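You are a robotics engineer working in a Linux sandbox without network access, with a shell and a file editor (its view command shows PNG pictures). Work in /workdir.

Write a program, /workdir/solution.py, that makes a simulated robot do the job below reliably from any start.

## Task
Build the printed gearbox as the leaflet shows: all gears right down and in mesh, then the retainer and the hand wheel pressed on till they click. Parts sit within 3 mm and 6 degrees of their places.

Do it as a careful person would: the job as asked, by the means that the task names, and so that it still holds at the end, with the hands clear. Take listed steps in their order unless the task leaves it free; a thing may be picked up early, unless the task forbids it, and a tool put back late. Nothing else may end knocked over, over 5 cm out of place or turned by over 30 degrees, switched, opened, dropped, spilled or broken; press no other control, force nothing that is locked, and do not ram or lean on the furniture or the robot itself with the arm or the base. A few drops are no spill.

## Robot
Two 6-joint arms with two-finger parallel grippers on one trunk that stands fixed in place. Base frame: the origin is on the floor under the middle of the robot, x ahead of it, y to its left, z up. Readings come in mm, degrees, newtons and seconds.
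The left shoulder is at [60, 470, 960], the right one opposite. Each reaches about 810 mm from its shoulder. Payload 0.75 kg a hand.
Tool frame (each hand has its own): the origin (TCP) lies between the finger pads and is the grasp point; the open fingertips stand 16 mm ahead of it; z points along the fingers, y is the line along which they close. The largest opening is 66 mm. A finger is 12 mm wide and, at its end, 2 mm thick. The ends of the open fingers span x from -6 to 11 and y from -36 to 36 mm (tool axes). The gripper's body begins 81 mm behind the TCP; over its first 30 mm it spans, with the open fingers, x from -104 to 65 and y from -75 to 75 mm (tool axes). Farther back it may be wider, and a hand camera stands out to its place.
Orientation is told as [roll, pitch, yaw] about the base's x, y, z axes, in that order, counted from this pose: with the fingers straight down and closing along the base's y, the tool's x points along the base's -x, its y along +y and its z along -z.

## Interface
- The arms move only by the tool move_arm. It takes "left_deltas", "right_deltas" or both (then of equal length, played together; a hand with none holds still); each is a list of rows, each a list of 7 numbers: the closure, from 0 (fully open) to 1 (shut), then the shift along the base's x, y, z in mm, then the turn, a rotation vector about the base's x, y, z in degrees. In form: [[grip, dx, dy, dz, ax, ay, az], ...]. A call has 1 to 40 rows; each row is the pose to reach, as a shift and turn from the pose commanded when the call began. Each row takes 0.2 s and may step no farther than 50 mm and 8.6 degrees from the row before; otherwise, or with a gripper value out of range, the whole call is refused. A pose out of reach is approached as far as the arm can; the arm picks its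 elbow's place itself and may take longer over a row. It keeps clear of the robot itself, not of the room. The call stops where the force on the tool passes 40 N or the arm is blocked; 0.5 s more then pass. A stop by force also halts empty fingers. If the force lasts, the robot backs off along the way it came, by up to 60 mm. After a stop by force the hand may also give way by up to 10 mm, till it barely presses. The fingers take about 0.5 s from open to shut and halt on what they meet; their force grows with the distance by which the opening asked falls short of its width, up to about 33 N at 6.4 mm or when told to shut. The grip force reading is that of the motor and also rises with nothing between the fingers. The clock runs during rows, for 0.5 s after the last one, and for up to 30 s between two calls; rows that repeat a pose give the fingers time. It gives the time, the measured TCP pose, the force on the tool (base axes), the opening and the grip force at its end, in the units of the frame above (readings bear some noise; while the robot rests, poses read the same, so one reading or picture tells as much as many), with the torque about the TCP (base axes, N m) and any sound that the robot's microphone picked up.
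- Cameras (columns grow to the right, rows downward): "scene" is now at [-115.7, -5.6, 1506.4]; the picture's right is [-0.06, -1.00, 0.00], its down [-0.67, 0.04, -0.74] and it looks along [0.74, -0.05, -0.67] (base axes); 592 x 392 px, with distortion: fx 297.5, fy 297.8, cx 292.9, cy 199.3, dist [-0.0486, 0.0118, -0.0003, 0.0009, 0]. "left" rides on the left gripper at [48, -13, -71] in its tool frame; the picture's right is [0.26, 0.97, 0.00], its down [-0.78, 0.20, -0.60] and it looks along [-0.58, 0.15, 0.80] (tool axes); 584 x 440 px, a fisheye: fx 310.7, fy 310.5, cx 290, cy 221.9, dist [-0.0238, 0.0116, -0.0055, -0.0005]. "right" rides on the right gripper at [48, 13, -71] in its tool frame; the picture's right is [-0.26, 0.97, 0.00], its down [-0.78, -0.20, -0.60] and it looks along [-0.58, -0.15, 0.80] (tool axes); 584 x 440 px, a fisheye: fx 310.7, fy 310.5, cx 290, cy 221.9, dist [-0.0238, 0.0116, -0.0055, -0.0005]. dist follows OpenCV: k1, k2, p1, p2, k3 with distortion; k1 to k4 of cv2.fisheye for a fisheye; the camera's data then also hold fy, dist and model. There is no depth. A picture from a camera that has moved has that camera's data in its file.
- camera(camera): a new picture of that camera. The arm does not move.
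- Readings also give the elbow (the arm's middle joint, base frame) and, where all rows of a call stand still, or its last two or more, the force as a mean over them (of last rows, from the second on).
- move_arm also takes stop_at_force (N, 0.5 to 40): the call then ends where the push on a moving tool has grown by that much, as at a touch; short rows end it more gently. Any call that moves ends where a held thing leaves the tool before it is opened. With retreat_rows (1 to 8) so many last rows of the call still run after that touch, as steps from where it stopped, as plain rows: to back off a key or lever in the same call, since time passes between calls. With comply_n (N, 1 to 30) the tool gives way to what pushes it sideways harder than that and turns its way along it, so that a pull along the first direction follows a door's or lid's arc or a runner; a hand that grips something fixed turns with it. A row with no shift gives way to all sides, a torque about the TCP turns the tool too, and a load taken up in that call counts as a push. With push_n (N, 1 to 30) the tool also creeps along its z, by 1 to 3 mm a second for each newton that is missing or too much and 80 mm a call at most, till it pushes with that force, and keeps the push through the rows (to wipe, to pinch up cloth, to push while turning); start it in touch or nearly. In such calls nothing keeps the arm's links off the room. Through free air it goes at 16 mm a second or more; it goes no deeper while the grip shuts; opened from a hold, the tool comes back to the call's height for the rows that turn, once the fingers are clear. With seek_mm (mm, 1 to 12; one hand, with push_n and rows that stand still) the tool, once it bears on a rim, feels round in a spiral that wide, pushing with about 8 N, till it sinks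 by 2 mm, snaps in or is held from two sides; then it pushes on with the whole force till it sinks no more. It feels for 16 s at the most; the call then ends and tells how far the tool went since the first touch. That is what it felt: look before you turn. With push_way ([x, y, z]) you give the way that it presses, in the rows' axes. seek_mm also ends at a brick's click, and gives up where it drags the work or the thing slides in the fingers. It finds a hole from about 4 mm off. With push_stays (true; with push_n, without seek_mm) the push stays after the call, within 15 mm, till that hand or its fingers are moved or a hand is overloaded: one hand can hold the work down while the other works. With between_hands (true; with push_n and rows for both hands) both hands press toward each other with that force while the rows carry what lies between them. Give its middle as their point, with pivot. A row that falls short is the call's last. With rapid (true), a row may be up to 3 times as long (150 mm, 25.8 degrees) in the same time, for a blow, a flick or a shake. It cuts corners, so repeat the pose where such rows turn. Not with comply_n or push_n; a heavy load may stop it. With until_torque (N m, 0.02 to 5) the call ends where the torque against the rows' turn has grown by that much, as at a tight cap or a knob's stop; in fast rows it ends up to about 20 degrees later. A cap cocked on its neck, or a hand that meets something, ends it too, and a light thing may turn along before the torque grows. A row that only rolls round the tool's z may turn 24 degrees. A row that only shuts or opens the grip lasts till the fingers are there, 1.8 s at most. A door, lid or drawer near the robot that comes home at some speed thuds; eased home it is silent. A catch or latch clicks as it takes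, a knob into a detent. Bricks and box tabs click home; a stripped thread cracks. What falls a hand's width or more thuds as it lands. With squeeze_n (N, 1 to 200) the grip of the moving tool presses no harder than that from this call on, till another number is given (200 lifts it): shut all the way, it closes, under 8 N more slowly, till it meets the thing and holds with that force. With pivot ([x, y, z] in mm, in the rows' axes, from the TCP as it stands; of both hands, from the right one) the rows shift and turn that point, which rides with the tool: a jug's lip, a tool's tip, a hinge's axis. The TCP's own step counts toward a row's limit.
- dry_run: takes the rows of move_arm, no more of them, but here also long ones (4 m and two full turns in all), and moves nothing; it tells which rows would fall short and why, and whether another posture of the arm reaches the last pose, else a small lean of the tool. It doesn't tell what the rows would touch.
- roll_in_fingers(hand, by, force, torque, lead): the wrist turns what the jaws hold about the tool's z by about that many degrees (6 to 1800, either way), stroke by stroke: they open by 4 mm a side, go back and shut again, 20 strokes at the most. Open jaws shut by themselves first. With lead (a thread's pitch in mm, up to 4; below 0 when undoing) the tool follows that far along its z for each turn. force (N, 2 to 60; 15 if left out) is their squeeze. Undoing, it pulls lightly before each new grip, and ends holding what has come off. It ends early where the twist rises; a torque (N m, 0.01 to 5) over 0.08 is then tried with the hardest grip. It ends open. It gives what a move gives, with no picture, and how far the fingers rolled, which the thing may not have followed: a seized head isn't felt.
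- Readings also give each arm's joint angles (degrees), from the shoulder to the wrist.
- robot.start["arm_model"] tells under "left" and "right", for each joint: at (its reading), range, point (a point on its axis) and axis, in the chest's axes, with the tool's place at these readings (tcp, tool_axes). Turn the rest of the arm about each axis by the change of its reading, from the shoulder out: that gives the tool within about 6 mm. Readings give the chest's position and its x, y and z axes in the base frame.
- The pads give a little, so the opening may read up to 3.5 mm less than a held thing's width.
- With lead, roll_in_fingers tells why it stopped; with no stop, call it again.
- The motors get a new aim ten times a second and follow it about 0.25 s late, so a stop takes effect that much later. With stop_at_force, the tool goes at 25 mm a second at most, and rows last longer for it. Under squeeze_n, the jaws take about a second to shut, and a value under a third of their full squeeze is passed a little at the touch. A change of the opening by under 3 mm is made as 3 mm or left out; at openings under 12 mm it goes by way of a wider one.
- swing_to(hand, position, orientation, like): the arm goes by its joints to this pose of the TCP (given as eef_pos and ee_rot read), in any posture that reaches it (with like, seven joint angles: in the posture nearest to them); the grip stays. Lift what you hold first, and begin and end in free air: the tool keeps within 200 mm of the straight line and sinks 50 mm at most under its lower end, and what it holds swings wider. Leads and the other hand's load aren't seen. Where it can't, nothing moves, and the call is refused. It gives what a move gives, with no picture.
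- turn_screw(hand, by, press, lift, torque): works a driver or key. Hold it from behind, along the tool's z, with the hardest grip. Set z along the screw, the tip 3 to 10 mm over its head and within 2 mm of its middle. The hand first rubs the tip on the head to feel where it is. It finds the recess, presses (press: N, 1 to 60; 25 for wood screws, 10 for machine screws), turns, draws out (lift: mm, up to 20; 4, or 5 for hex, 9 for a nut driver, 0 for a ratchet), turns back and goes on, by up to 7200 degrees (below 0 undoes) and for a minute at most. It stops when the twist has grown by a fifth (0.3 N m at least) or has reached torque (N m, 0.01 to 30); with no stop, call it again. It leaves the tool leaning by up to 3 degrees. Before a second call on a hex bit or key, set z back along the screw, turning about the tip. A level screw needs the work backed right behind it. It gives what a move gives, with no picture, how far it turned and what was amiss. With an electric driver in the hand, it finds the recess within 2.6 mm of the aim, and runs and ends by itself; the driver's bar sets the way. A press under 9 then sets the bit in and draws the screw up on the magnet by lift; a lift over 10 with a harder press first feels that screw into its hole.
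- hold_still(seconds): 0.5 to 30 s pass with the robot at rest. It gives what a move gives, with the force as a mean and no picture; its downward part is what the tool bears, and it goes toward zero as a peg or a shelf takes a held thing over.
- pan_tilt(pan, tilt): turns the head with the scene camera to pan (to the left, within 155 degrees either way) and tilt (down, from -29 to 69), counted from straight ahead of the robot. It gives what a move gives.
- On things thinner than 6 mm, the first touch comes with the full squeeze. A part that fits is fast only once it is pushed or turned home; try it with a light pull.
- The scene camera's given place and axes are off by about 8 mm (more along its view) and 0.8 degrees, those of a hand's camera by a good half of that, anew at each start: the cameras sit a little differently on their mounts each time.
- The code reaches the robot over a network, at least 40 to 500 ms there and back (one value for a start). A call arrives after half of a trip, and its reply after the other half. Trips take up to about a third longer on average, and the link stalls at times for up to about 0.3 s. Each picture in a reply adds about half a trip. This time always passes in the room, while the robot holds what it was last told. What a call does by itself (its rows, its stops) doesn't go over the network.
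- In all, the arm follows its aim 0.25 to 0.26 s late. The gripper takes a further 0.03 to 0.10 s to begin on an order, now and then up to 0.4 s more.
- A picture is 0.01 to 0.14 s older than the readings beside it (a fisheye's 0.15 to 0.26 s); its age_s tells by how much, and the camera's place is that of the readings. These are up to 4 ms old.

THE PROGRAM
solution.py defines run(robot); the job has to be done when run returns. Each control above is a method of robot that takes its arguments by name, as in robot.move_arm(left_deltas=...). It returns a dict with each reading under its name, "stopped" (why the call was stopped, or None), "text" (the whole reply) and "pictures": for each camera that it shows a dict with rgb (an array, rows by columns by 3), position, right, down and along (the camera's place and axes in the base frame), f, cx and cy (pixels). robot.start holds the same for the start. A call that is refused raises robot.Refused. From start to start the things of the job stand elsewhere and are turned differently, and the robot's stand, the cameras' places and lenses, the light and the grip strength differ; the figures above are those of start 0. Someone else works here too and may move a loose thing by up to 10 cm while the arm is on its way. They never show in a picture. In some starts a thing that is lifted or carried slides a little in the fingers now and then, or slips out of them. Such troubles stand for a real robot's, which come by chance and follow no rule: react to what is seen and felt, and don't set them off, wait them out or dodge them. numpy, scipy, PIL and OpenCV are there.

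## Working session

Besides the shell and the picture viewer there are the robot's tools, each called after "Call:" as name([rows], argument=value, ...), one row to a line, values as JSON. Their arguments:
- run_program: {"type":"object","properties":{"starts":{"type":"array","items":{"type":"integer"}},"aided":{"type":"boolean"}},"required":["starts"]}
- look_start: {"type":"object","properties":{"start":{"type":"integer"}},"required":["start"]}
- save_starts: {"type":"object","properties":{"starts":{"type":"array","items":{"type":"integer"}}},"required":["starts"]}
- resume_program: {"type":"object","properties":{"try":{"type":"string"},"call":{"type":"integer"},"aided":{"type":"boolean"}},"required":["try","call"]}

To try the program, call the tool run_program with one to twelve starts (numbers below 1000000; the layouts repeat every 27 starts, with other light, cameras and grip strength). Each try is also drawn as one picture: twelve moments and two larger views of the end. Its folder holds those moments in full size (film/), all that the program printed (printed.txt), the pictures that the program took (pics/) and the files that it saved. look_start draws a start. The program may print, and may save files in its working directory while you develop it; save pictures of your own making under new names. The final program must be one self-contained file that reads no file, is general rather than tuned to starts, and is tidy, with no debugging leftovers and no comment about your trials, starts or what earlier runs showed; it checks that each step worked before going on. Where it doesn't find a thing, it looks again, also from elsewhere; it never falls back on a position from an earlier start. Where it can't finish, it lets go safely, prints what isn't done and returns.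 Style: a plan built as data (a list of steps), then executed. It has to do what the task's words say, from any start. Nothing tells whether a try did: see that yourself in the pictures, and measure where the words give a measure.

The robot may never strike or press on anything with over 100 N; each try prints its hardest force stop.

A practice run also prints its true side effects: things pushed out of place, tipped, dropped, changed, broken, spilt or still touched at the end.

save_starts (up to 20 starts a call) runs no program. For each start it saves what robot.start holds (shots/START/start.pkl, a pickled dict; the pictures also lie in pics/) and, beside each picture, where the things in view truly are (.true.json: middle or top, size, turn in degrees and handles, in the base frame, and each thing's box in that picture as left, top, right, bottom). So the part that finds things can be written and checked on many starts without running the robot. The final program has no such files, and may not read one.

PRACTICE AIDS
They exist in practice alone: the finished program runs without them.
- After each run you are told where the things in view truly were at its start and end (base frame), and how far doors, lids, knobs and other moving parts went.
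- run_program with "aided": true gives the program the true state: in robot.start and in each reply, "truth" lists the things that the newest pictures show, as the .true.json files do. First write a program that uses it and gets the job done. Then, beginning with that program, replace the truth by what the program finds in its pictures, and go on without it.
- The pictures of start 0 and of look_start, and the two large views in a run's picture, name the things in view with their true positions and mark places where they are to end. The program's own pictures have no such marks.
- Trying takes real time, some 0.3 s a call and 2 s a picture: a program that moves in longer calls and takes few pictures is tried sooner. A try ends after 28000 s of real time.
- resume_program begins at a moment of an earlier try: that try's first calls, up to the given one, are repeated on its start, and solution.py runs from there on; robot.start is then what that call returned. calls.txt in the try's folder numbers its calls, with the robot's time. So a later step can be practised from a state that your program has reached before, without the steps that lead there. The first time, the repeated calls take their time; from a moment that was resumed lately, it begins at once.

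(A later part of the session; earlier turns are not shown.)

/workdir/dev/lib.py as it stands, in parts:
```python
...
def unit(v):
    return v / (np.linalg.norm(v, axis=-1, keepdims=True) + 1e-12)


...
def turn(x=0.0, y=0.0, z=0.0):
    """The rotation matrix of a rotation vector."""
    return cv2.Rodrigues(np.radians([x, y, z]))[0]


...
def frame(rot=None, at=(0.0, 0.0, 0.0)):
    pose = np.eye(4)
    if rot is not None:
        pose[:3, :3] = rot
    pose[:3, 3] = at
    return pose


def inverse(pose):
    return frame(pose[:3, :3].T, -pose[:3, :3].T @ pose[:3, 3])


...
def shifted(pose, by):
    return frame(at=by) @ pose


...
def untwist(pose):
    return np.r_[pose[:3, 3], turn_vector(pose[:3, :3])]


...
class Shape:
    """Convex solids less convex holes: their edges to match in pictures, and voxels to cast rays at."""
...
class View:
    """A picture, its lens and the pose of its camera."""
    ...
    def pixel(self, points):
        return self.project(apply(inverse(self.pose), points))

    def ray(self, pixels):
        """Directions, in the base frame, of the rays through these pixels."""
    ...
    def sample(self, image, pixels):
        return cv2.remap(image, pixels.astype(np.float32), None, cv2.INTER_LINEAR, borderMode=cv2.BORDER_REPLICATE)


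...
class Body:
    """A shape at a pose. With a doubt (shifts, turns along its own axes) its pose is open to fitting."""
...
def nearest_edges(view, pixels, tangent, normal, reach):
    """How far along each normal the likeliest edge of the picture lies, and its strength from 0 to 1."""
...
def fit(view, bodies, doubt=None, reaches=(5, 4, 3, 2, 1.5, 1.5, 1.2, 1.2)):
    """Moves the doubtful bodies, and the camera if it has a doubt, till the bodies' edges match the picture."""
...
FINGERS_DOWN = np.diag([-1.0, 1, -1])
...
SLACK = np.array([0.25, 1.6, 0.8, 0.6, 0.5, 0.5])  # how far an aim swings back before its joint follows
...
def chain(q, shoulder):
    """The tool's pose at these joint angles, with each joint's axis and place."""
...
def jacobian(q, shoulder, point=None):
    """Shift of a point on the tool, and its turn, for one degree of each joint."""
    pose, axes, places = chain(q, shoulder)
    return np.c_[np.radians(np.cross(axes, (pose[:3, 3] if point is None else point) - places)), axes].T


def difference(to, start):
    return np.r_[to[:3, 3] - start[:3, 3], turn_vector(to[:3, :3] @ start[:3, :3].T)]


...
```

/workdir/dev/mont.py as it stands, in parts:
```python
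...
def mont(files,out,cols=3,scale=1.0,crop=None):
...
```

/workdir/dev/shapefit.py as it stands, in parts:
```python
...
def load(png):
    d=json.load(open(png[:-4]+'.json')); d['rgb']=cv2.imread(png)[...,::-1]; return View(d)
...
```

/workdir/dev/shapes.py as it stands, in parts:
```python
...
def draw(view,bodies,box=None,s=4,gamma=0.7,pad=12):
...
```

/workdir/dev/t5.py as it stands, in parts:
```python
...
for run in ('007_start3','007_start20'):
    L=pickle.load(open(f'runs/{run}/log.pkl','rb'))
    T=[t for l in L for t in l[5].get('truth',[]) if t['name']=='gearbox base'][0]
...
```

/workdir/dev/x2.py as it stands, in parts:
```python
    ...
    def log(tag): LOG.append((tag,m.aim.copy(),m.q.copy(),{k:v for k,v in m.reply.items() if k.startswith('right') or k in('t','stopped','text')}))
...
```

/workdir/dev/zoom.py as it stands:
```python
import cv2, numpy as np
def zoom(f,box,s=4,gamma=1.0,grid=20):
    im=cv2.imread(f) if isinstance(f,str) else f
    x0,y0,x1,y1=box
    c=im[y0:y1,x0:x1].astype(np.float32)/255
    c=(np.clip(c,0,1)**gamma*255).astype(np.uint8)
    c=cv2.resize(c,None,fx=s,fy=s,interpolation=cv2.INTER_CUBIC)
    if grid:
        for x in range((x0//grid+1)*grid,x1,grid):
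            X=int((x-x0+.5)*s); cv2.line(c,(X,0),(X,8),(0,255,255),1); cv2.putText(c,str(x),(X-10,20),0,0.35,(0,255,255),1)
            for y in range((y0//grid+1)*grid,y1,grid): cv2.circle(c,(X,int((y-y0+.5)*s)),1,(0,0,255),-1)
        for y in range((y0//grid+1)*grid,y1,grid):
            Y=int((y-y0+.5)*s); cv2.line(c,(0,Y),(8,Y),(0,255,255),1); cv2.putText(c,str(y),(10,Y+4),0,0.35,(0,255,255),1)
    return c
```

Call:
run_program(starts=[3,20], aided=true)

```text
start 3: the program ran to its end; ended at 145 s after 143 calls; force stops 0; side effects: none; picture: runs/008_start3/film.png
truly, at the start (base frame, mm): sun gear middle [437.0, 183.0, 779.0], turned 179.0 degrees; planet gear middle [405.0, -97.0, 752.0], turned 91.0 degrees; planet gear middle [472.0, -205.0, 762.0], turned -73.0 degrees; planet gear middle [628.0, -115.0, 762.0], turned -56.0 degrees; ring gear middle [606.0, 140.0, 757.0], turned -78.0 degrees; three-armed retainer middle [600.0, -206.0, 763.0], turned -70.0 degrees; hand wheel middle [503.0, 115.0, 759.0], turned 8.0 degrees; gearbox base middle [555.0, -10.0, 771.0], turned -90.0 degrees; gearbox kit board middle [550.0, -10.0, 745.0], turned -90.0 degrees; folded teal t-shirt middle [522.0, -450.0, 792.0], turned -90.0 degrees; teal t-shirt middle [565.0, 474.0, 779.0], its own corners (two of the hem, then the upper outer ends) [[560.0, 393.0, 746.0], [542.0, 469.0, 745.0], [663.0, 490.0, 745.0], [492.0, 413.0, 747.0]], the middle of its top edge [618.0, 564.0, 745.0], 17% lying open; folded teal t-shirt middle [533.0, -451.0, 771.0], turned -89.0 degrees; washing tub middle [575.0, 465.0, 770.0], turned 0.0 degrees; folded teal t-shirt middle [525.0, -447.0, 750.0], turned -91.0 degrees
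truly, at the end (base frame, mm): sun gear middle [438.0, 183.0, 779.0], turned 179.0 degrees; planet gear middle [405.0, -97.0, 752.0], turned 91.0 degrees; planet gear middle [472.0, -205.0, 762.0], turned -73.0 degrees; planet gear middle [628.0, -115.0, 762.0], turned -56.0 degrees; ring gear middle [607.0, 140.0, 757.0], turned -78.0 degrees; three-armed retainer middle [601.0, -206.0, 763.0], turned -70.0 degrees; hand wheel middle [504.0, 115.0, 759.0], turned 8.0 degrees; gearbox base middle [555.0, -10.0, 771.0], turned -90.0 degrees; gearbox kit board middle [550.0, -10.0, 745.0], turned -90.0 degrees; gearbox leaflet middle [814.0, -5.0, 873.0], turned -92.0 degrees; folded teal t-shirt middle [522.0, -450.0, 792.0], turned -90.0 degrees; folded teal t-shirt middle [525.0, -447.0, 750.0], turned -91.0 degrees; folded teal t-shirt middle [533.0, -451.0, 771.0], turned -89.0 degrees; teal t-shirt middle [565.0, 474.0, 779.0], its own corners (two of the hem, then the upper outer ends) [[560.0, 393.0, 746.0], [542.0, 469.0, 745.0], [663.0, 490.0, 745.0], [492.0, 413.0, 747.0]], the middle of its top edge [618.0, 564.0, 745.0], 17% lying open; washing tub middle [575.0, 465.0, 770.0], turned 0.0 degrees
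[ 41.15  48.12  62.67  12.61  28.13 -17.76]
down [463.67 -56.95 783.25] [0.2 0.5 1.3] None
down [463.36 -57.21 778.06] [0.9 0.1 0.9] None
down [461.85 -57.41 771.13] [-0.9 -0.3  1.4] None
down [461.92 -57.18 766.64] [-0.4 -0.3  1.2] None
down [462.26 -57.16 764.83] [-2.5 -3.6  6.1] None
down [462.69 -56.24 764.81] [-9.4 -8.6 14.7] None
down [463.49 -55.35 764.79] [-13.3 -14.4  23.7] None
down [464.37 -54.37 764.75] [-16.9 -16.5  26.7] None
push 5 131.6 [458.9  -59.77 764.94] [-5.3 -4.9  6.7] None oint angles: [44.6, 42.6, 0.0, 91.9, 16.2, 12.1, -19.4]
right_elbow: [235.9, -296.9, 1141.0]
right joints allow a turn about the tool's z of: [200.0, -160.0]
chest position: [-0.1, -0.0, 960.0]
chest axes: [[1.0, 0.0, 0.0002], [0.0, 1.0, 0.0001], [-0.0002, -0.0001, 1.0]]
head pan, tilt: [-7.3, 43.9]
after [458.85 -59.56 764.88] [-5.6 -4.7  6.5]
push 15 135.2 [460.38 -57.82 764.76] [-9.5 -9.3 15.3] None oint angles: [44.6, 42.9, 0.0, 91.7, 17.8, 11.4, -21.0]
right_elbow: [236.0, -296.1, 1139.1]
right joints allow a turn about the tool's z of: [200.0, -150.0]
chest position: [-0.4, -0.1, 960.0]
chest axes: [[1.0, 0.0, 0.0004], [0.0, 1.0, 0.0002], [-0.0004, -0.0002, 1.0]]
head pan, tilt: [-7.3, 43.9]
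after [460.45 -57.76 764.78] [-9.7 -8.6 16.1]
push 28 138.8 [463.28 -54.91 764.66] [-18.8 -17.3  29.7] None oint angles: [44.6, 43.3, 0.0, 91.4, 20.1, 10.3, -23.2]
right_elbow: [237.0, -294.9, 1137.0]
right joints allow a turn about the tool's z of: [200.0, -150.0]
chest position: [-0.6, -0.1, 960.1]
chest axes: [[1.0, 0.0, 0.0008], [0.0, 1.0, 0.0003], [-0.0008, -0.0003, 1.0]]
head pan, tilt: [-7.3, 43.9]
after [463.45 -54.66 764.7 ] [-17.1 -16.8  29.3]
up [463.18 -54.99 764.74] [-1.3  0.9  8.4] [-0.57 -1.51 -0.7  -1.06  3.61  0.59]
up [460.45 -58.44 765.01] [ 1.6  2.1 -1.3] [-0.49 -2.99 -0.54 -0.24  3.24 -0.13]
up [459.01 -60.44 773.47] [ 2.7  3.3 -2.3] [-0.43 -3.5  -0.7   0.13  3.03 -0.33]
up [459.42 -60.33 789.65] [ 3.2  2.5 -2.5] [-0.4  -3.22 -1.01  0.15  3.2  -0.35]
up [459.06 -60.96 803.95] [ 2.5  2.2 -3.3] [-0.37 -3.07 -1.39  0.26  3.29 -0.4 ]
up [457.95 -62.14 815.15] [ 0.3  1.  -2.5] [-0.4  -3.19 -1.82  0.63  3.38 -0.9 ]

start 20: the program ran to its end; ended at 181 s after 141 calls; force stops 1, the hardest at 43 N; side effects: none; picture: runs/008_start20/film.png
truly, at the start (base frame, mm): sun gear middle [455.0, 131.0, 779.0], turned 135.0 degrees; planet gear middle [475.0, -175.0, 762.0], turned -90.0 degrees; planet gear middle [472.0, -255.0, 762.0], turned -73.0 degrees; planet gear middle [628.0, -165.0, 762.0], turned -56.0 degrees; ring gear middle [580.0, 85.0, 757.0], turned -178.0 degrees; three-armed retainer middle [600.0, -257.0, 763.0], turned -70.0 degrees; hand wheel middle [478.0, 58.0, 759.0], turned -90.0 degrees; gearbox base middle [555.0, -60.0, 771.0], turned -90.0 degrees; gearbox kit board middle [550.0, -60.0, 745.0], turned -90.0 degrees; teal t-shirt middle [565.0, 423.0, 779.0], its own corners (two of the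 hem, then the upper outer ends) [[561.0, 343.0, 746.0], [542.0, 419.0, 745.0], [664.0, 440.0, 745.0], [492.0, 363.0, 747.0]], the middle of its top edge [618.0, 514.0, 745.0], 17% lying open
truly, at the end (base frame, mm): sun gear middle [455.0, 131.0, 779.0], turned 135.0 degrees; planet gear middle [475.0, -175.0, 762.0], turned -90.0 degrees; planet gear middle [472.0, -255.0, 762.0], turned -73.0 degrees; planet gear middle [628.0, -165.0, 762.0], turned -56.0 degrees; ring gear middle [580.0, 85.0, 757.0], turned -178.0 degrees; three-armed retainer middle [600.0, -256.0, 763.0], turned -70.0 degrees; hand wheel middle [478.0, 58.0, 759.0], turned -90.0 degrees; gearbox base middle [555.0, -60.0, 771.0], turned -90.0 degrees; gearbox kit board middle [550.0, -60.0, 745.0], turned -90.0 degrees; gearbox leaflet middle [847.0, 1.0, 873.0], turned -88.0 degrees; folded teal t-shirt middle [522.0, -500.0, 792.0], turned -90.0 degrees; folded teal t-shirt middle [524.0, -498.0, 750.0], turned -91.0 degrees; folded teal t-shirt middle [533.0, -501.0, 771.0], turned -89.0 degrees; teal t-shirt middle [565.0, 423.0, 779.0], its own corners (two of the hem, then the upper outer ends) [[561.0, 343.0, 746.0], [542.0, 419.0, 745.0], [664.0, 440.0, 745.0], [492.0, 363.0, 747.0]], the middle of its top edge [618.0, 514.0, 745.0], 17% lying open
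[ 36.94  41.66  75.13  22.25  23.54 -30.34]
down [ 460.46 -108.09  779.96] [ 0.7 -0.2  1.2] None
down [ 459.91 -108.28  774.69] [ 0.6 -0.6  1.6] None
down [ 459.8  -108.3   770.28] [-1.1 -1.   3.2] None
down [ 460.58 -107.86  770.01] [-5.9 -6.8 11.9] None
down [ 461.28 -107.51  769.84] [-12.7 -11.9  21.8] None
down [ 462.31 -106.79  769.74] [-18.1 -17.2  28.9] None
push 5 166.1 [ 462.73 -108.51  770.42] [-1.2 -0.1  5.5] None right_joint angles: [39.7, 37.9, 0.0, 100.8, 39.6, 9.4, -47.7]
right_elbow: [238.1, -322.1, 1160.1]
right joints allow a turn about the tool's z of: [230.0, -130.0]
chest position: [-0.2, -0.0, 959.9]
chest axes: [[1.0, 0.0, 0.0001], [0.0, 1.0, 0.0], [-0.0001, 0.0, 1.0]]
head pan, tilt: [-4.2, 39.5]
after [ 462.72 -108.41  770.52] [-2.  -0.4  5.2]
push 15 170.3 [ 463.51 -107.69  770.33] [-6.2 -6.6 13. ] None oint angles: [39.7, 38.0, 0.0, 100.8, 42.4, 9.0, -50.6]
right_elbow: [238.1, -322.1, 1160.1]
right joints allow a turn about the tool's z of: [230.0, -120.0]
chest position: [-0.4, -0.1, 959.9]
chest axes: [[1.0, 0.0, 0.0004], [0.0, 1.0, 0.0001], [-0.0004, -0.0001, 1.0]]
head pan, tilt: [-4.2, 39.5]
after [ 463.51 -107.69  770.32] [-5.5 -4.6 13.3]
push 28 173.1 [ 463.09 -105.33  770.12] [-0.6 -0.2  0.3] stopped in row 4 (right hand): the force on the tool passed its limit at 43 N (the readings are from after the stop); the commanded pose is now the measured one t axes: [[1.0, 0.0001, 0.0001], [-0.0001, 1.0, 0.0], [-0.0001, 0.0, 1.0]]
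head pan, tilt: [-4.2, 39.5]
stops so far: 1, the hardest at 43 N
stopped in row 4 (right hand): the force on the tool passed its limit at 43 N (the readings are from after the stop); the commanded pose is now the measured one
after [ 464.38 -106.77  770.46] [-0.3  0.2  0. ]
up [ 462.9  -107.79  775.3 ] [ 2.3  1.3 -2.5] [  0.5   -0.94  -0.21 -13.35   0.13  13.65]
up [ 462.79 -108.1   789.36] [ 0.6  1.2 -2.7] [  0.55  -1.03  -0.16 -10.98   0.1   11.33]
up [ 463.08 -108.33  803.95] [ 1.3  1.1 -2.3] [ 0.57 -1.04 -0.24 -9.62  0.4   9.95]
up [ 461.93 -109.11  817.09] [ 0.6  0.4 -2.9] [ 0.59 -1.1  -0.43 -8.39  0.39  8.82]
up [ 462.62 -109.07  832.17] [ 0.2  0.3 -3.2] [ 0.61 -1.1  -0.42 -7.23  0.55  7.55]
up [ 462.73 -108.77  847.95] [ 0.4  0.7 -1.9] [ 0.61 -0.99 -0.41 -6.45  0.51  6.7 ]
```

```bash
cd /workdir; cat > dev/t7.py <<'E'
from shapefit import *
rows=[]
for run in ('008_start3','008_start20'):
    L,sh=pickle.load(open(f'runs/{run}/log.pkl','rb'))
    im=np.full((300,1800,3),255,np.uint8)
    D=[l for l in L if l[0] in('stair','jump','ramp','rest')]
    A=np.array([l[1] for l in D]); Q=np.array([l[2] for l in D])
    for j in range(6):
        amp=(SLACK[j]+.2)*1.1
        a=(A[:,j]-A[0,j])/amp; q=(Q[:,j]-Q[:,j].mean())/amp
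        P=np.c_[300*j+150+a*140,150-q*140].astype(int)
        for k in range(len(D)):
            t=D[k][0]
            if t=='stair' and k: cv2.line(im,tuple(P[k-1]),tuple(P[k]),(0,0,0),1)
            cv2.circle(im,tuple(P[k]),2,{'stair':(0,0,0),'jump':(0,0,255),'ramp':(0,160,0),'rest':(255,0,0)}[t],-1)
        cv2.putText(im,f'j{j+1} amp {amp:.2f}',(300*j+5,15),0,.45,(0,0,0))
    rows.append(im)
    # stiffness: torque from wrench readings vs aim-q
    D=[l for l in L if l[0] in('stair','jump','ramp','down')]
    T=[];X=[]
    for l in D:
        J=jacobian(l[2],sh); w=np.r_[l[3]['right_wrist_force'],l[3]['right_wrist_torque']]
        T.append(np.degrees(J[:3].T@w[:3])/1000+J[3:].T@w[3:]); X.append(l[1]-l[2])
    T=np.array(T);X=np.array(X); free=np.array([l[0]!='down' for l in D])
    for j in range(6):
        p=np.polyfit(X[free,j],T[free,j],1); pd=np.polyfit(X[~free,j],T[~free,j],1)
        mv=np.abs(np.diff(np.array([l[2][j] for l in D])))>0.08; s=np.sign(np.diff(np.array([l[2][j] for l in D]))); lag=X[1:,j]; f=free[1:]
        print(run,j+1,'Nm/deg free',p,'res %.3f'%np.std(T[free,j]-np.polyval(p,X[free,j])),'press',pd,'lag+ %.2f sd %.2f  lag- %.2f sd %.2f'%(lag[mv&f&(s>0)].mean(),lag[mv&f&(s>0)].std(),lag[mv&f&(s<0)].mean(),lag[mv&f&(s<0)].std()))
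cv2.imwrite('v/a.png',np.vstack(rows))
E
python dev/t7.py
```

```text
008_start3 1 Nm/deg free [-0.28 -0.01] res 0.332 press [-1.84 -0.14] lag+ -0.01 sd 0.08  lag- -0.22 sd 0.07
008_start3 2 Nm/deg free [-0.86 -0.29] res 0.554 press [-5.14  2.23] lag+ 0.23 sd 0.55  lag- -1.23 sd 0.73
008_start3 3 Nm/deg free [-1.43 -1.69] res 0.742 press [-0.94 -1.23] lag+ -0.99 sd 0.31  lag- -1.29 sd 0.28
008_start3 4 Nm/deg free [-0.01  0.01] res 0.061 press [-0.03  0.06] lag+ 0.87 sd 0.34  lag- 1.00 sd 0.28
008_start3 5 Nm/deg free [-0.78  0.47] res 0.415 press [-3.21  2.45] lag+ 0.67 sd 0.26  lag- 0.69 sd 0.28
008_start3 6 Nm/deg free [-0.02 -0.02] res 0.028 press [0.03 0.05] lag+ -1.05 sd 0.31  lag- -0.76 sd 0.35
008_start20 1 Nm/deg free [-0.13  0.04] res 0.328 press [ 0.31 -0.44] lag+ 0.51 sd 0.05  lag- 0.30 sd 0.09
008_start20 2 Nm/deg free [-0.83 -0.41] res 0.436 press [-5.25  2.24] lag+ 0.17 sd 0.09  lag- -1.75 sd 0.06
008_start20 3 Nm/deg free [-1.49 -0.49] res 0.440 press [-3.28 -2.21] lag+ -0.18 sd 0.18  lag- -0.50 sd 0.25
008_start20 4 Nm/deg free [-0.02 -0.05] res 0.055 press [-0.01 -0.07] lag+ -3.11 sd 0.31  lag- -2.81 sd 0.32
008_start20 5 Nm/deg free [-0.28 -0.25] res 0.292 press [-1.76 -1.93] lag+ -0.72 sd 0.24  lag- -0.75 sd 0.26
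008_start20 6 Nm/deg free [-0.    0.01] res 0.031 press [-0.01  0.01] lag+ 2.82 sd 0.36  lag- 3.13 sd 0.36
```

View /workdir/v/a.png

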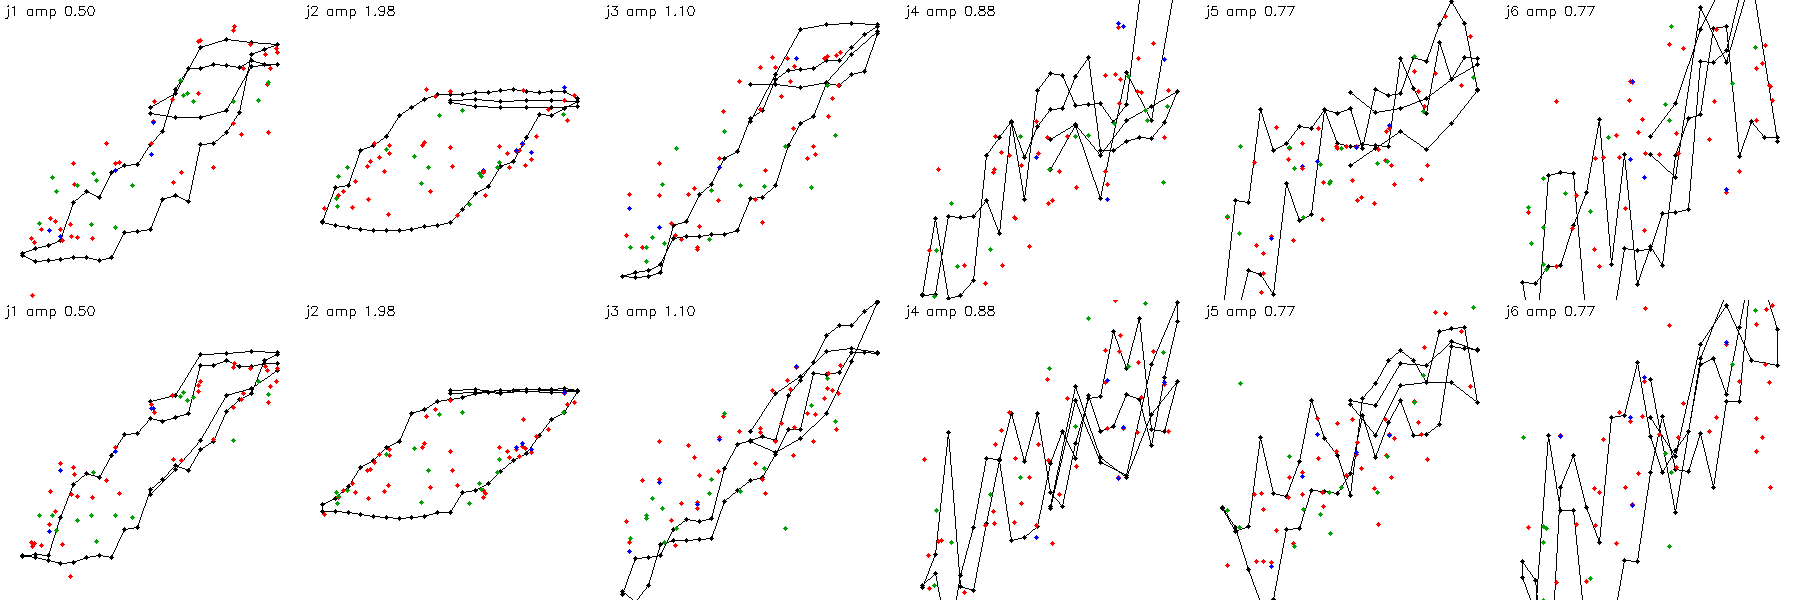

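```bash
cd /workdir; cat > dev/t8.py <<'E'
from shapefit import *
for run in ('008_start20',):
    L,sh=pickle.load(open(f'runs/{run}/log.pkl','rb'))
    a0=L[0][1]; q0=L[0][2]
    for l in L[:34]+L[55:66]:
        r=l[3]; q=np.delete(r['right_joint angles'],2)
        rot = Rotation.from_euler("xyz", r["right_ee_rot"], degrees=True).as_matrix() @ FINGERS_DOWN
        print(l[0],l[1]-a0,'q',(q-q0).round(1),'miss',difference(frame(rot,r['right_eef_pos']),chain(q,sh)[0]).round(1),'lag',difference(chain(l[2],sh)[0],chain(l[1],sh)[0]).round(1))
E
python dev/t8.py; sed -n 5,9p runs/008_start20/calls.txt | cut -c1-400
```

```text
start [0. 0. 0. 0. 0. 0.] q [ 0.  0.  0. -0.  0. -0.] miss [ 0.4 -0.3  0.3  0.1 -0.  -0.1] lag [ -4.5  -5.  -24.7  -1.    2.8   0.6]
stair [0. 0. 0. 0. 0. 0.] q [ 0.  -0.2  0.  -0.3 -0.1  0.1] miss [-0.1 -0.1 -0.3  0.1 -0.  -0. ] lag [ -4.1  -4.9 -22.9  -1.1   2.5   0.7]
stair [0.09 0.36 0.2  0.16 0.14 0.14] q [ 0.1 -0.2 -0.1  0.4 -0.3 -0.1] miss [-0.1 -0.2 -0.6 -0.   0.   0. ] lag [ -2.1  -2.9 -16.   -0.3   1.8   0.6]
stair [0.18 0.72 0.4  0.32 0.28 0.28] q [ 0.2 -0.2  0.  -0.   0.   0.5] miss [-0.2 -0.3 -0.2  0.1 -0.1 -0.1] lag [ -1.5  -2.9 -11.4  -0.3   1.5   0.5]
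stair [0.27 1.08 0.6  0.48 0.42 0.42] q [ 0.3 -0.2  0.2 -0.1  0.   0.7] miss [-0.6  0.4 -0.2  0.   0.  -0. ] lag [-1.  -2.2 -7.2 -0.1  1.   0.6]
stair [0.36 1.44 0.8  0.64 0.56 0.56] q [ 0.4 -0.2  0.6  0.6  0.   0.4] miss [-0.1 -0.4 -0.1  0.1  0.  -0.1] lag [-0.8 -2.2 -3.9  0.3  0.8  0.6]
stair [0.45 1.8  1.   0.8  0.7  0.7 ] q [ 0.4 -0.2  1.1  1.  -0.1  0.4] miss [-0.4  0.3 -0.1  0.1 -0.   0.1] lag [-0.7 -2.5 -1.2  0.5  0.6  0.5]
stair [0.45 1.8  1.   0.8  0.7  0.7 ] q [ 0.5 -0.2  1.1  0.9 -0.1  0.6] miss [ 0.2 -0.4 -0.3  0.  -0.  -0. ] lag [-0.8 -2.4 -1.5  0.5  0.7  0.4]
stair [0.41 1.62 0.9  0.72 0.63 0.63] q [ 0.5 -0.2  1.   0.5  0.3  0.8] miss [ 0.  -0.4 -0.7  0.1  0.2 -0.1] lag [-2.7 -2.9 -5.   0.1  1.3  0.5]
stair [0.36 1.44 0.8  0.64 0.56 0.56] q [ 0.5 -0.2  0.9  0.1  0.3  1. ] miss [ 0.2 -0.6 -0.6  0.1  0.  -0. ] lag [-3.2 -3.3 -7.2 -0.2  1.4  0.6]
stair [0.31 1.26 0.7  0.56 0.49 0.49] q [ 0.5 -0.2  0.9  0.4  0.3  0.6] miss [ 0.3 -0.5 -0.5  0.  -0.  -0.1] lag [-4.4 -2.9 -9.7 -0.3  1.7  0.7]
stair [0.27 1.08 0.6  0.48 0.42 0.42] q [ 0.5 -0.2  0.8  0.4  0.   0.2] miss [-0.1 -0.4 -0.6  0.1  0.1 -0.1] lag [ -4.7  -2.4 -11.5  -0.3   1.6   0.9]
stair [0.23 0.9  0.5  0.4  0.35 0.35] q [ 0.5 -0.2  0.6  0.2  0.1  0.4] miss [ 0.1 -0.5 -0.5  0.   0.2 -0.1] lag [ -5.1  -2.3 -13.2  -0.4   1.8   0.8]
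stair [0.18 0.72 0.4  0.32 0.28 0.28] q [ 0.5 -0.2  0.5  0.2  0.2  0.4] miss [ 0.5 -0.4  0.3  0.1 -0.1 -0.1] lag [ -5.8  -1.9 -14.7  -0.5   2.1   0.9]
stair [0.13 0.54 0.3  0.24 0.21 0.21] q [ 0.3 -0.2  0.3  0.4  0.1 -0. ] miss [-0.4 -0.5 -0.4  0.   0.1 -0.1] lag [ -5.3  -2.7 -16.6  -0.5   2.2   0.8]
stair [0.09 0.36 0.2  0.16 0.14 0.14] q [ 0.3 -0.2  0.  -0.   0.  -0.1] miss [ 0.1 -0.3  0.1  0.1  0.  -0.1] lag [ -4.3  -2.2 -16.8  -0.7   1.9   1. ]
stair [0.05 0.18 0.1  0.08 0.07 0.07] q [ 0.3 -0.3  0.   0.2 -0.1 -0.2] miss [-0.  -0.6 -0.6 -0.   0.1 -0. ] lag [ -5.3  -2.1 -19.   -0.7   2.2   1. ]
stair [0. 0. 0. 0. 0. 0.] q [ 0.3 -0.3  0.  -0.  -0.6 -0. ] miss [ 0.1 -0.4 -0.1  0.  -0.1 -0.1] lag [ -4.7  -1.8 -20.4  -0.6   2.1   0.7]
stair [-0.05 -0.18 -0.1  -0.08 -0.07 -0.07] q [ 0.2 -0.3  0.  -0.4 -0.4  0.4] miss [-0.   0.3  0.6  0.  -0.  -0. ] lag [ -5.7  -2.7 -23.3  -0.9   2.6   0.6]
stair [-0.09 -0.36 -0.2  -0.16 -0.14 -0.14] q [ 0.2 -0.4 -0.2 -0.5 -0.3  0.1] miss [-0.1  0.1  0.5  0.2 -0.  -0. ] lag [ -6.1  -2.2 -23.9  -1.    2.6   0.9]
stair [-0.13 -0.54 -0.3  -0.24 -0.21 -0.21] q [ 0.1 -0.5 -0.6 -0.5 -0.1  0.1] miss [-0.4  0.3 -0.   0.1  0.   0. ] lag [ -5.6  -1.7 -23.8  -1.    2.8   0.9]
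stair [-0.18 -0.72 -0.4  -0.32 -0.28 -0.28] q [ 0.1 -0.9 -0.6 -0.  -0.4 -0.6] miss [ 0.5 -0.3  0.1  0.1 -0.  -0.1] lag [ -4.9  -1.2 -21.2  -0.7   2.4   0.9]
stair [-0.23 -0.9  -0.5  -0.4  -0.35 -0.35] q [ 0.1 -1.  -0.6 -0.4 -0.6 -0.4] miss [ 0.3 -0.2 -0.1  0.1 -0.  -0.1] lag [ -5.3  -1.3 -23.   -0.9   2.4   0.9]
stair [-0.27 -1.08 -0.6  -0.48 -0.42 -0.42] q [ 0.  -1.2 -0.7 -0.8 -0.6 -0.1] miss [-0.4  0.3 -0.5 -0.  -0.  -0. ] lag [ -5.4  -1.7 -23.5  -1.    2.5   0.8]
stair [-0.31 -1.26 -0.7  -0.56 -0.49 -0.49] q [-0.1 -1.3 -0.9 -0.8 -0.3 -0.3] miss [-0.3  0.1 -0.5  0.   0.1 -0. ] lag [ -5.6  -2.1 -24.5  -1.1   2.8   0.9]
stair [-0.36 -1.44 -0.8  -0.64 -0.56 -0.56] q [-0.2 -1.5 -0.9  0.2 -0.8 -1.6] miss [ 0.1 -0.2  0.3  0.1 -0.   0.1] lag [ -4.5  -1.6 -22.8  -0.8   2.4   1.1]
stair [-0.41 -1.62 -0.9  -0.72 -0.63 -0.63] q [-0.2 -1.7 -0.9 -0.6 -0.8 -0.8] miss [ 0.1 -0.1  0.2  0.1 -0.  -0. ] lag [ -4.8  -2.2 -24.   -0.9   2.6   0.9]
stair [-0.45 -1.8  -1.   -0.8  -0.7  -0.7 ] q [-0.2 -1.8 -1.2 -0.8 -0.7 -0.7] miss [ 0.1 -0.2 -0.1  0.   0.1 -0. ] lag [ -4.9  -1.6 -24.2  -1.    2.7   0.9]
stair [-0.45 -1.8  -1.   -0.8  -0.7  -0.7 ] q [-0.2 -1.9 -1.2 -0.8 -0.7 -0.8] miss [-0.1 -0.3 -0.4  0.1  0.1 -0.1] lag [ -4.9  -1.6 -23.3  -1.    2.6   1. ]
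stair [-0.41 -1.62 -0.9  -0.72 -0.63 -0.63] q [-0.2 -1.9 -1.3 -0.7 -0.8 -1. ] miss [-0.1 -0.4 -0.5  0.   0.  -0. ] lag [ -3.3  -1.4 -19.5  -0.8   2.    1. ]
stair [-0.36 -1.44 -0.8  -0.64 -0.56 -0.56] q [-0.2 -1.9 -1.1 -1.2 -1.  -0. ] miss [ 0.4 -0.2  0.3  0.1 -0.1 -0.1] lag [ -1.7  -2.3 -17.   -0.6   1.8   0.5]
stair [-0.31 -1.26 -0.7  -0.56 -0.49 -0.49] q [-0.2 -1.9 -0.8 -0.7 -1.2 -0.4] miss [ 0.4 -0.4  0.4  0.1 -0.1 -0. ] lag [ -1.5  -2.7 -15.5  -0.4   1.6   0.5]
stair [-0.27 -1.08 -0.6  -0.48 -0.42 -0.42] q [-0.2 -2.  -0.8 -0.4 -1.2 -0.4] miss [ 0.1 -0.6 -0.7 -0.   0.1 -0. ] lag [ -0.8  -2.5 -12.4  -0.1   1.4   0.4]
stair [-0.23 -0.9  -0.5  -0.4  -0.35 -0.35] q [-0.2 -2.  -0.8 -0.  -0.8 -1.2] miss [-0.1 -0.3 -0.5  0.1  0.1 -0.2] lag [ -1.2  -2.1 -10.   -0.2   1.2   0.9]
jump [ 0.01  1.62 -0.71  0.72 -0.26 -0.11] q [ 0.3 -0.2 -0.3  0.5 -0.5  0.1] miss [-0.1 -0.1  0.2  0.1 -0.   0.1] lag [-5.5 -1.9 -6.7 -0.2  1.5  0.8]
rest [ 0.01  1.62 -0.71  0.72 -0.26 -0.11] q [ 0.3 -0.2 -0.3  0.5 -0.5  0.1] miss [ 0.1  0.1  0.3  0.1 -0.  -0. ] lag [-5.4 -1.8 -6.6 -0.1  1.5  0.8]
jump [ 0.29 -0.33  0.1  -0.76  0.35  0.05] q [ 0.3 -0.5 -0.3 -0.8 -0.1 -0. ] miss [-0.2  0.   0.4  0.1 -0.1 -0. ] lag [ -1.8  -3.  -18.9  -0.5   1.9   0.6]
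jump [-0.15  1.04 -0.39 -0.07 -0.51 -0.14] q [ 0.1 -0.6 -0.3  0.1 -1.  -0.3] miss [ 0.1 -0.6 -0.5  0.   0.1 -0.1] lag [-3.5 -1.4 -6.6  0.1  1.3  0.7]
jump [-0.27 -0.86  0.5  -0.35 -0.02  0.67] q [ 0.1 -1.   0.  -0.4 -0.5  0.7] miss [ 0.1 -0.3  0.1  0.1 -0.  -0.1] lag [ -3.6   0.1 -18.8  -0.5   1.9   0.8]
jump [ 0.42  0.81  0.08 -0.36 -0.48  0.66] q [ 0.5 -1.   0.1 -0.3 -1.   0.3] miss [ 0.4 -0.7  0.4  0.   0.  -0. ] lag [-1.4 -2.6 -3.2  0.1  0.8  0.7]
jump [ 0.01 -1.38  0.25  0.44  0.16  0.58] q [ 0.3 -1.5  0.1  0.8 -0.8  0.1] miss [-0.3 -0.3 -0.4  0.   0.   0. ] lag [ -3.5  -0.7 -20.9  -0.5   1.8   0.8]
jump [-0.41  0.1  -0.08 -0.7   0.2   0.49] q [-0.2 -1.5  0.1 -0.5 -0.2  0.3] miss [-0.1  0.2  0.3  0.1 -0.   0. ] lag [-4.1 -1.2 -7.1  0.1  1.4  0.8]
jump [ 0.08 -0.86  0.68  0.02  0.02  0.35] q [ 0.1 -1.5  0.1 -0.5 -0.2  0.8] miss [-0.2  0.2  0.3  0.  -0.1  0. ] lag [ -1.   -2.4 -13.2  -0.4   1.6   0.6]
jump [-0.32  1.15  0.37  0.46 -0.43  0.42] q [ 0.1 -1.   0.6  0.2 -1.   0.5] miss [-0.1  0.1  0.7  0.1 -0.   0. ] lag [-4.3  0.4 -0.6  0.2  0.7  0.9]
rest [-0.32  1.15  0.37  0.46 -0.43  0.42] q [ 0.1 -1.   0.6  0.2 -1.   0.5] miss [ 0.1 -0.1  0.2  0.1 -0.  -0.1] lag [-4.2  0.1 -1.   0.2  0.7  0.9]
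5 7.7 s move_arm
6 8.8 s move_arm
7 9.9 s move_arm
8 11.0 s move_arm
9 12.1 s move_arm
```

```bash
cd /workdir; cat > dev/t9.py <<'E'
from shapefit import *
import glob
def finger(w0=5,w1=5,xa=15,xb=-17.7,t0=1,ta=20,tb=20,y0=0,y1=0,z=16):
    return np.array([(w0,y0,z),(-w1,y0,z),(w0,y0+t0,z),(-w1,y0+t0,z),(xa,y1,-35),(xb,y1,-35),(xa,ta,-35),(xb,tb,-35)],float)
def fshapes(**p):
    out=[]
    for sg in (1,-1):
        s=Shape([finger(**p)*[1,sg,1]]); k=s.point[:,2]>-22
        for a in('point','along','n1','n2','outward','limb'): setattr(s,a,getattr(s,a)[k])
        out.append(s)
    return out
def mount(side):
    sg=1 if side=='right' else -1
    return None
if __name__=='__main__':
    V=[];Ms={'left':[],'right':[]}
    for s in range(40):
        st=pickle.load(open(f'shots/{s}/start.pkl','rb'))
        for side in('left','right'):
            rot=Rotation.from_euler("xyz",st[side+"_ee_rot"],degrees=True).as_matrix()@FINGERS_DOWN
            v=View(st['pictures'][side]); M=inverse(frame(rot,st[side+'_eef_pos']))@v.pose; Ms[side].append(untwist(M)); v.pose=M; V.append((s,side,v,M,st[side+'_opening']))
    for side in Ms: print(side,np.mean(Ms[side],0),np.std(Ms[side],0))
    F=fshapes(); ims=[]
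    for s,side,v,M,o in V[:12]:
        B=[Body(F[0],frame(None,[0,33,0])),Body(F[1],frame(None,[0,-33,0]))]
        fit(v,B,(3,3,3,.5,.5,.5),(16,12,8,6,4,3,2,1.5,1.2)); print(s,side,untwist(inverse(M)@v.pose),[round(b.match,2) for b in B])
        if s<3: ims.append(draw(v,B,(90,100,500,330),2,0.5))
    mont(ims,'v/a.png',2)
E
python dev/t9.py
```

```text
left [ 48.   -12.62 -70.13 -31.17 -23.98  72.44] [0.38 0.39 0.17 0.06 0.06 0.06]
right [ 47.97  12.89 -69.61 -25.69 -33.37 100.81] [0.68 0.59 0.37 0.05 0.07 0.07]
0 left [ 0.04  3.37  0.07  0.8   0.29 -0.02] [0.54, 0.45]
0 right [-2.36  3.71  2.09  0.83 -0.5   0.13] [0.43, 0.65]
1 left [-3.91  1.78  4.57  1.03  0.13 -0.33] [0.58, 0.48]
1 right [ 1.75  4.4   3.37  1.02 -0.39 -0.12] [0.39, 0.72]
2 left [ 0.44  3.6   5.86  0.97  0.33 -0.18] [0.62, 0.48]
2 right [ 6.34  5.53  2.55  0.82 -0.3   0.68] [0.37, 0.74]
3 left [-1.32  6.84 -6.22  0.02 -0.06  0.33] [0.58, 0.11]
3 right [-0.91 -0.96  1.05 -0.06 -0.18 -0.16] [0.16, 0.12]
4 left [ 2.85  2.18  6.15  0.88  0.14 -0.5 ] [0.22, 0.52]
4 right [3.67 1.19 9.19 0.55 0.04 0.44] [0.48, 0.68]
5 left [3.56 2.7  3.19 1.05 0.45 0.11] [0.56, 0.54]
5 right [ 5.24  6.12  1.93  0.93 -0.25  0.11] [0.41, 0.81]
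```

View /workdir/v/a.png

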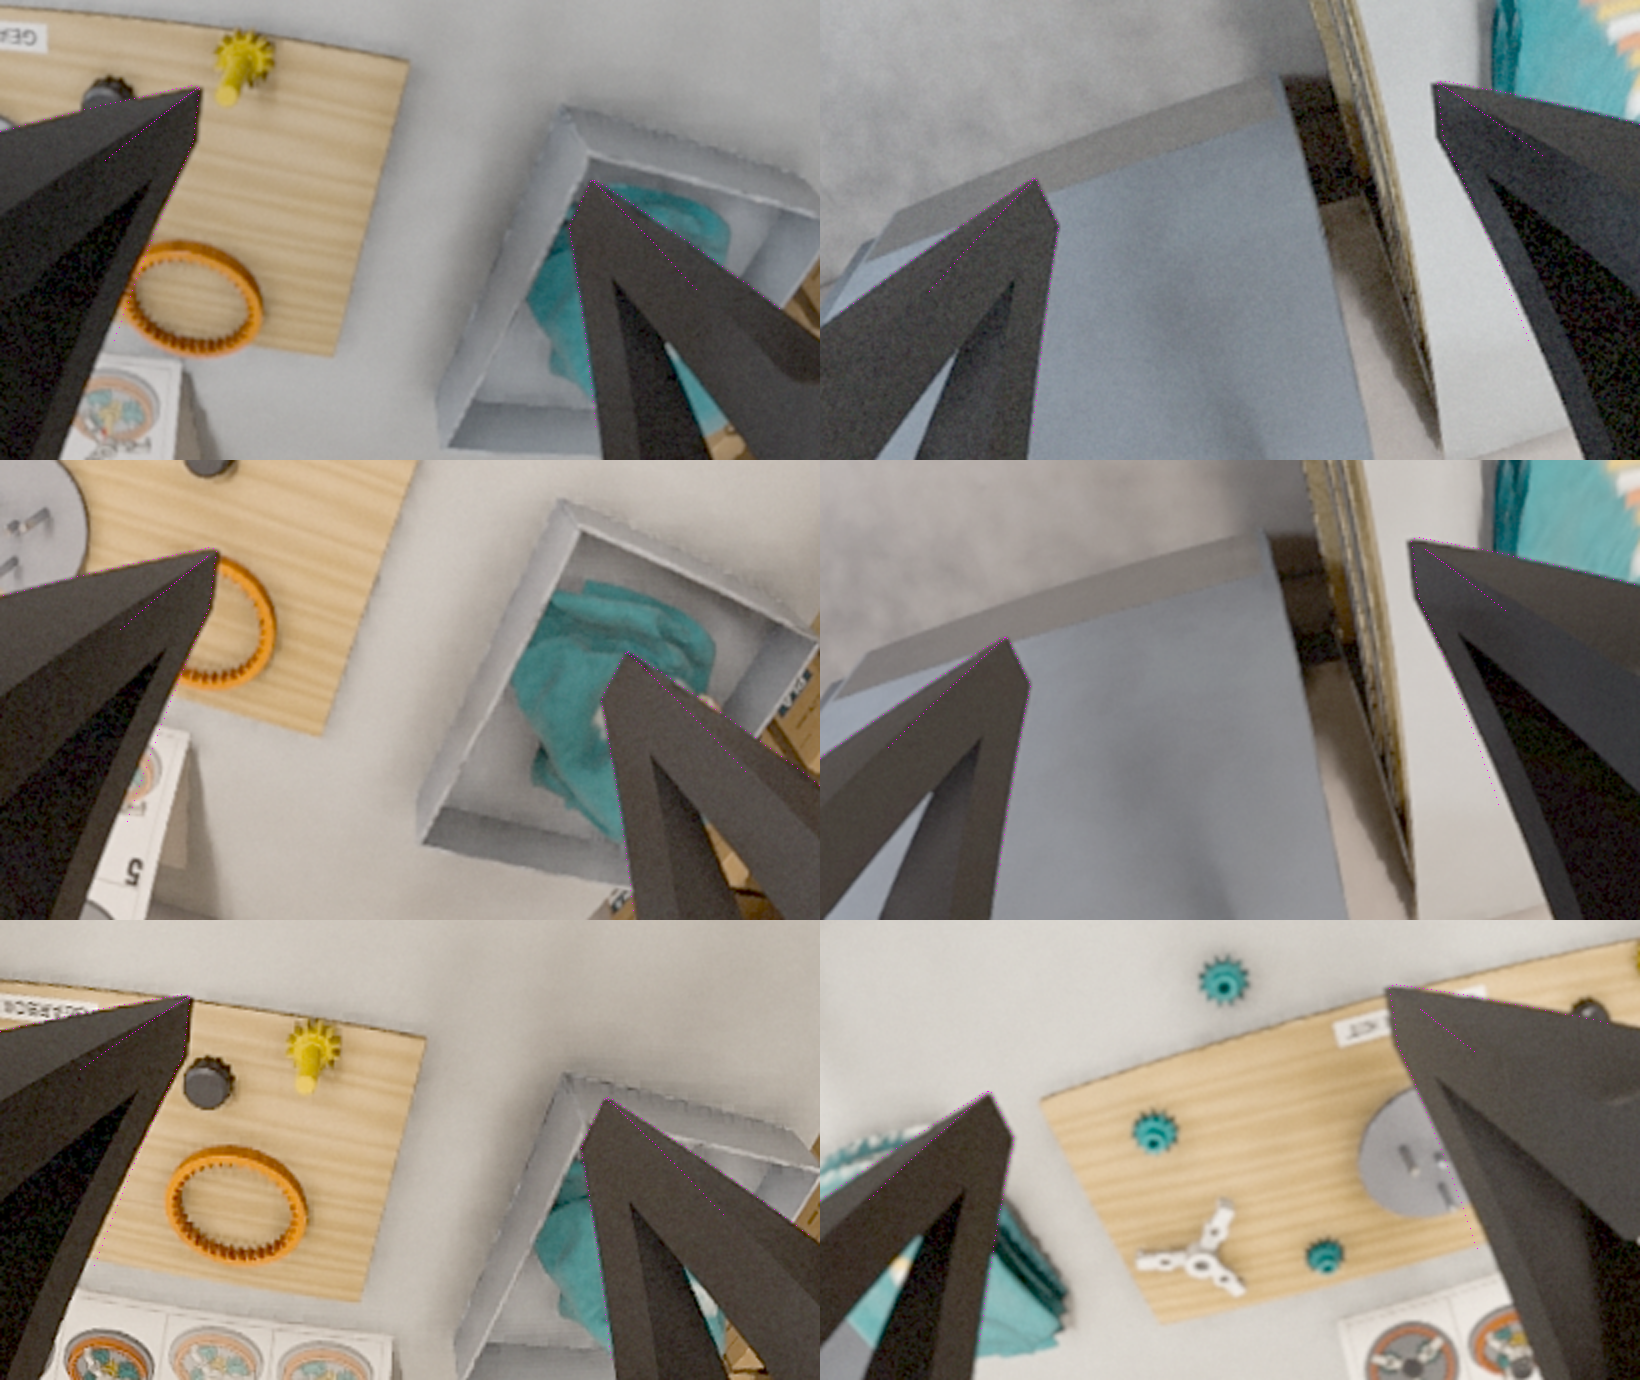

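```bash
cd /workdir; cat > dev/t10.py <<'E'
from shapefit import *
def outline(p,half):
    w0,w1,z,t0,xa,ta,xb,yb,dy=p
    o=np.array([(xa,ta,-20),(w0,t0,z),(w0,0,z),(-w1,0,z),(xb,yb,-20)],float)+[0,half+dy,0]
    return [o*[1,s,1] for s in(1,-1)]
p0=np.array([5,5,16,1,12,14.5,-14,0,0.])
def segs(p,half):
    return [(o[a],o[b]) for o in outline(p,half) for a,b in((0,1),(2,3),(3,4))]
def samples(p,half,n=24):
    u=np.linspace(.1,.9,n)[:,None]; return np.array([a+(b-a)*u for a,b in segs(p,half)])
D=[]
for s in range(40):
    st=pickle.load(open(f'shots/{s}/start.pkl','rb'))
    for side in('left','right'):
        pic=st['pictures'][side]; sg=1 if side=='right' else -1
        M=frame(turn(*{'left':(-31.17,-23.98,72.44),'right':(-25.69,-33.37,100.81)}[side]),[48,13*sg,-70.5]); v=View(pic,M)
        g=np.log(cv2.GaussianBlur(v.rgb.max(2),(0,0),1.2)+8)
        S=samples(p0,33); px=v.pixel(S); t=unit(px[:,-1]-px[:,0]); n=t[:,::-1]*[1,-1]
        cen=np.repeat(px.reshape(2,-1,2).mean(1),3,0); n*=np.sign(((px.mean(1)-cen)*n).sum(1))[:,None]
        G=np.array(list(itertools.product(*[np.arange(-12,12.1,1)]*3)))
        P=v.pixel(S[None,:,::4]-G[:,None,None]); N=n[None,:,None]*2.5
        sc=np.minimum(v.sample(g,(P+N).reshape(len(G),-1,2))-v.sample(g,(P-N).reshape(len(G),-1,2)),0.7).mean(1)
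        d=G[sc.argmax()]; v.pose=shifted(M,d); px=v.pixel(S); rays=[]; wts=[]
        for k in range(6):
            tt=np.tile(t[k],(24,1)); nn=np.tile(n[k],(24,1)); off,st_=nearest_edges(v,px[k],tt,nn,4)
            u=np.arange(24); w=st_.copy()
            for _ in range(6):
                c=np.polyfit(u,off,2 if k%3!=1 else 1,w=np.sqrt(w)+1e-6); w=st_/(1+((off-np.polyval(c,u))/0.5)**2)
            vv=View(pic,np.eye(4)); rays.append(vv.ray(px[k]+nn*off[:,None])); wts.append(w)
        if np.mean(wts,1).min()>0.55: D.append((s,side,M,d,np.array(rays),np.array(wts),sc.max()))
print(len(D))
def res1(p,x,d):
    C=shifted(d[2],x[:3]); C[:3,:3]=turn(*x[3:])@C[:3,:3]; r=[]
    for k,(a,b) in enumerate(segs(p,33)):
        nrm=unit(np.cross(a-C[:3,3],b-C[:3,3])); r.append((d[4][k]@C[:3,:3].T@nrm*310*np.sqrt(d[5][k]))[1::3])
    return np.r_[np.ravel(r)/0.25,x[:3]/3,x[3:]/0.4]
from scipy.sparse import lil_matrix
n=len(D); m=54; Sp=lil_matrix((n*m+9,9+6*n),dtype=int); Sp[:,:9]=1
for i in range(n): Sp[i*m:(i+1)*m,9+6*i:15+6*i]=1
f=lambda x: np.r_[np.concatenate([res1(x[:9],x[9+6*i:15+6*i],d) for i,d in enumerate(D)]),(x[:9]-p0)/[3,3,3,.3,5,5,5,2,.5]]
x0=np.r_[p0,np.concatenate([np.r_[d[3],0,0,0] for d in D])]
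s=least_squares(f,x0,jac_sparsity=Sp,max_nfev=40,x_scale='jac',tr_options=dict(atol=1e-10,btol=1e-10)); X=s.x[9:].reshape(-1,6)
print('w0,w1,z,t0,xa,ta,xb,yb,dy',s.x[:9]); print('rms px',np.sqrt(np.mean(s.fun[:-9].reshape(n,m)[:,:48]**2))*.25)
for side in('left','right'):
    k=[d[1]==side for d in D]; print(side,X[k].mean(0),X[k].std(0),np.abs(X[k]).max(0))
print([ (d[0],d[1],X[i]) for i,d in enumerate(D) if d[0] in(3,20)], min(d[6] for d in D))
E
time python dev/t10.py
```

```text
72
w0,w1,z,t0,xa,ta,xb,yb,dy [  9.86  -0.36  13.54   1.92  16.87  15.59 -11.24   3.08  -1.21]
rms px 0.1608643670973329
left [ 0.04  1.7  -0.3  -0.   -0.03 -0.07] [3.34 2.41 3.89 0.3  0.25 0.31] [9.56 7.6  7.23 1.26 0.6  0.66]
right [-0.41  0.2   0.36 -0.17 -0.05 -0.03] [3.38 2.94 4.22 0.2  0.27 0.32] [ 6.36  6.77 13.14  0.53  0.77  0.63]
[(3, 'left', array([-1.1 ,  3.05,  1.53, -0.35, -0.59, -0.47])), (3, 'right', array([-2.02,  0.74, -2.09,  0.02, -0.03,  0.46])), (20, 'left', array([-3.21,  1.01, -0.17, -1.26, -0.18, -0.42])), (20, 'right', array([ 1.8 , -3.59, -3.75,  0.02,  0.17,  0.63]))] 0.5129758
real	0m6.718s
user	0m6.896s
sys	0m0.140s
```

```bash
cd /workdir; cat > dev/t11.py <<'E'
from shapefit import *
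from zoom import zoom
LOG,MOV=pickle.load(open('runs/005_start0/log.pkl','rb'))
sel=[(n,side,o,last) for n,side,o,last in LOG]
seen=set(); ims=[]
for n,side,o,last in sel:
    op=round(last[side+'_opening'])
    if (side,op) in seen: continue
    seen.add((side,op)); print(n,side,last[side+'_opening'],last[side+'_grasp_force'])
    ims.append(zoom(np.ascontiguousarray(o['pictures'][side]['rgb'][...,::-1]),(170,110,430,240),3,0.5))
mont(ims,'v/a.png',2)
E
python dev/t11.py
```

```text
base right 66.0 0.1
hand side left 66.0 0.0
shut right 0.0 25.6
0.75 right 16.1 0.1
0.5 right 33.0 0.0
shut left 0.0 25.1
0.5 left 33.0 0.1
```

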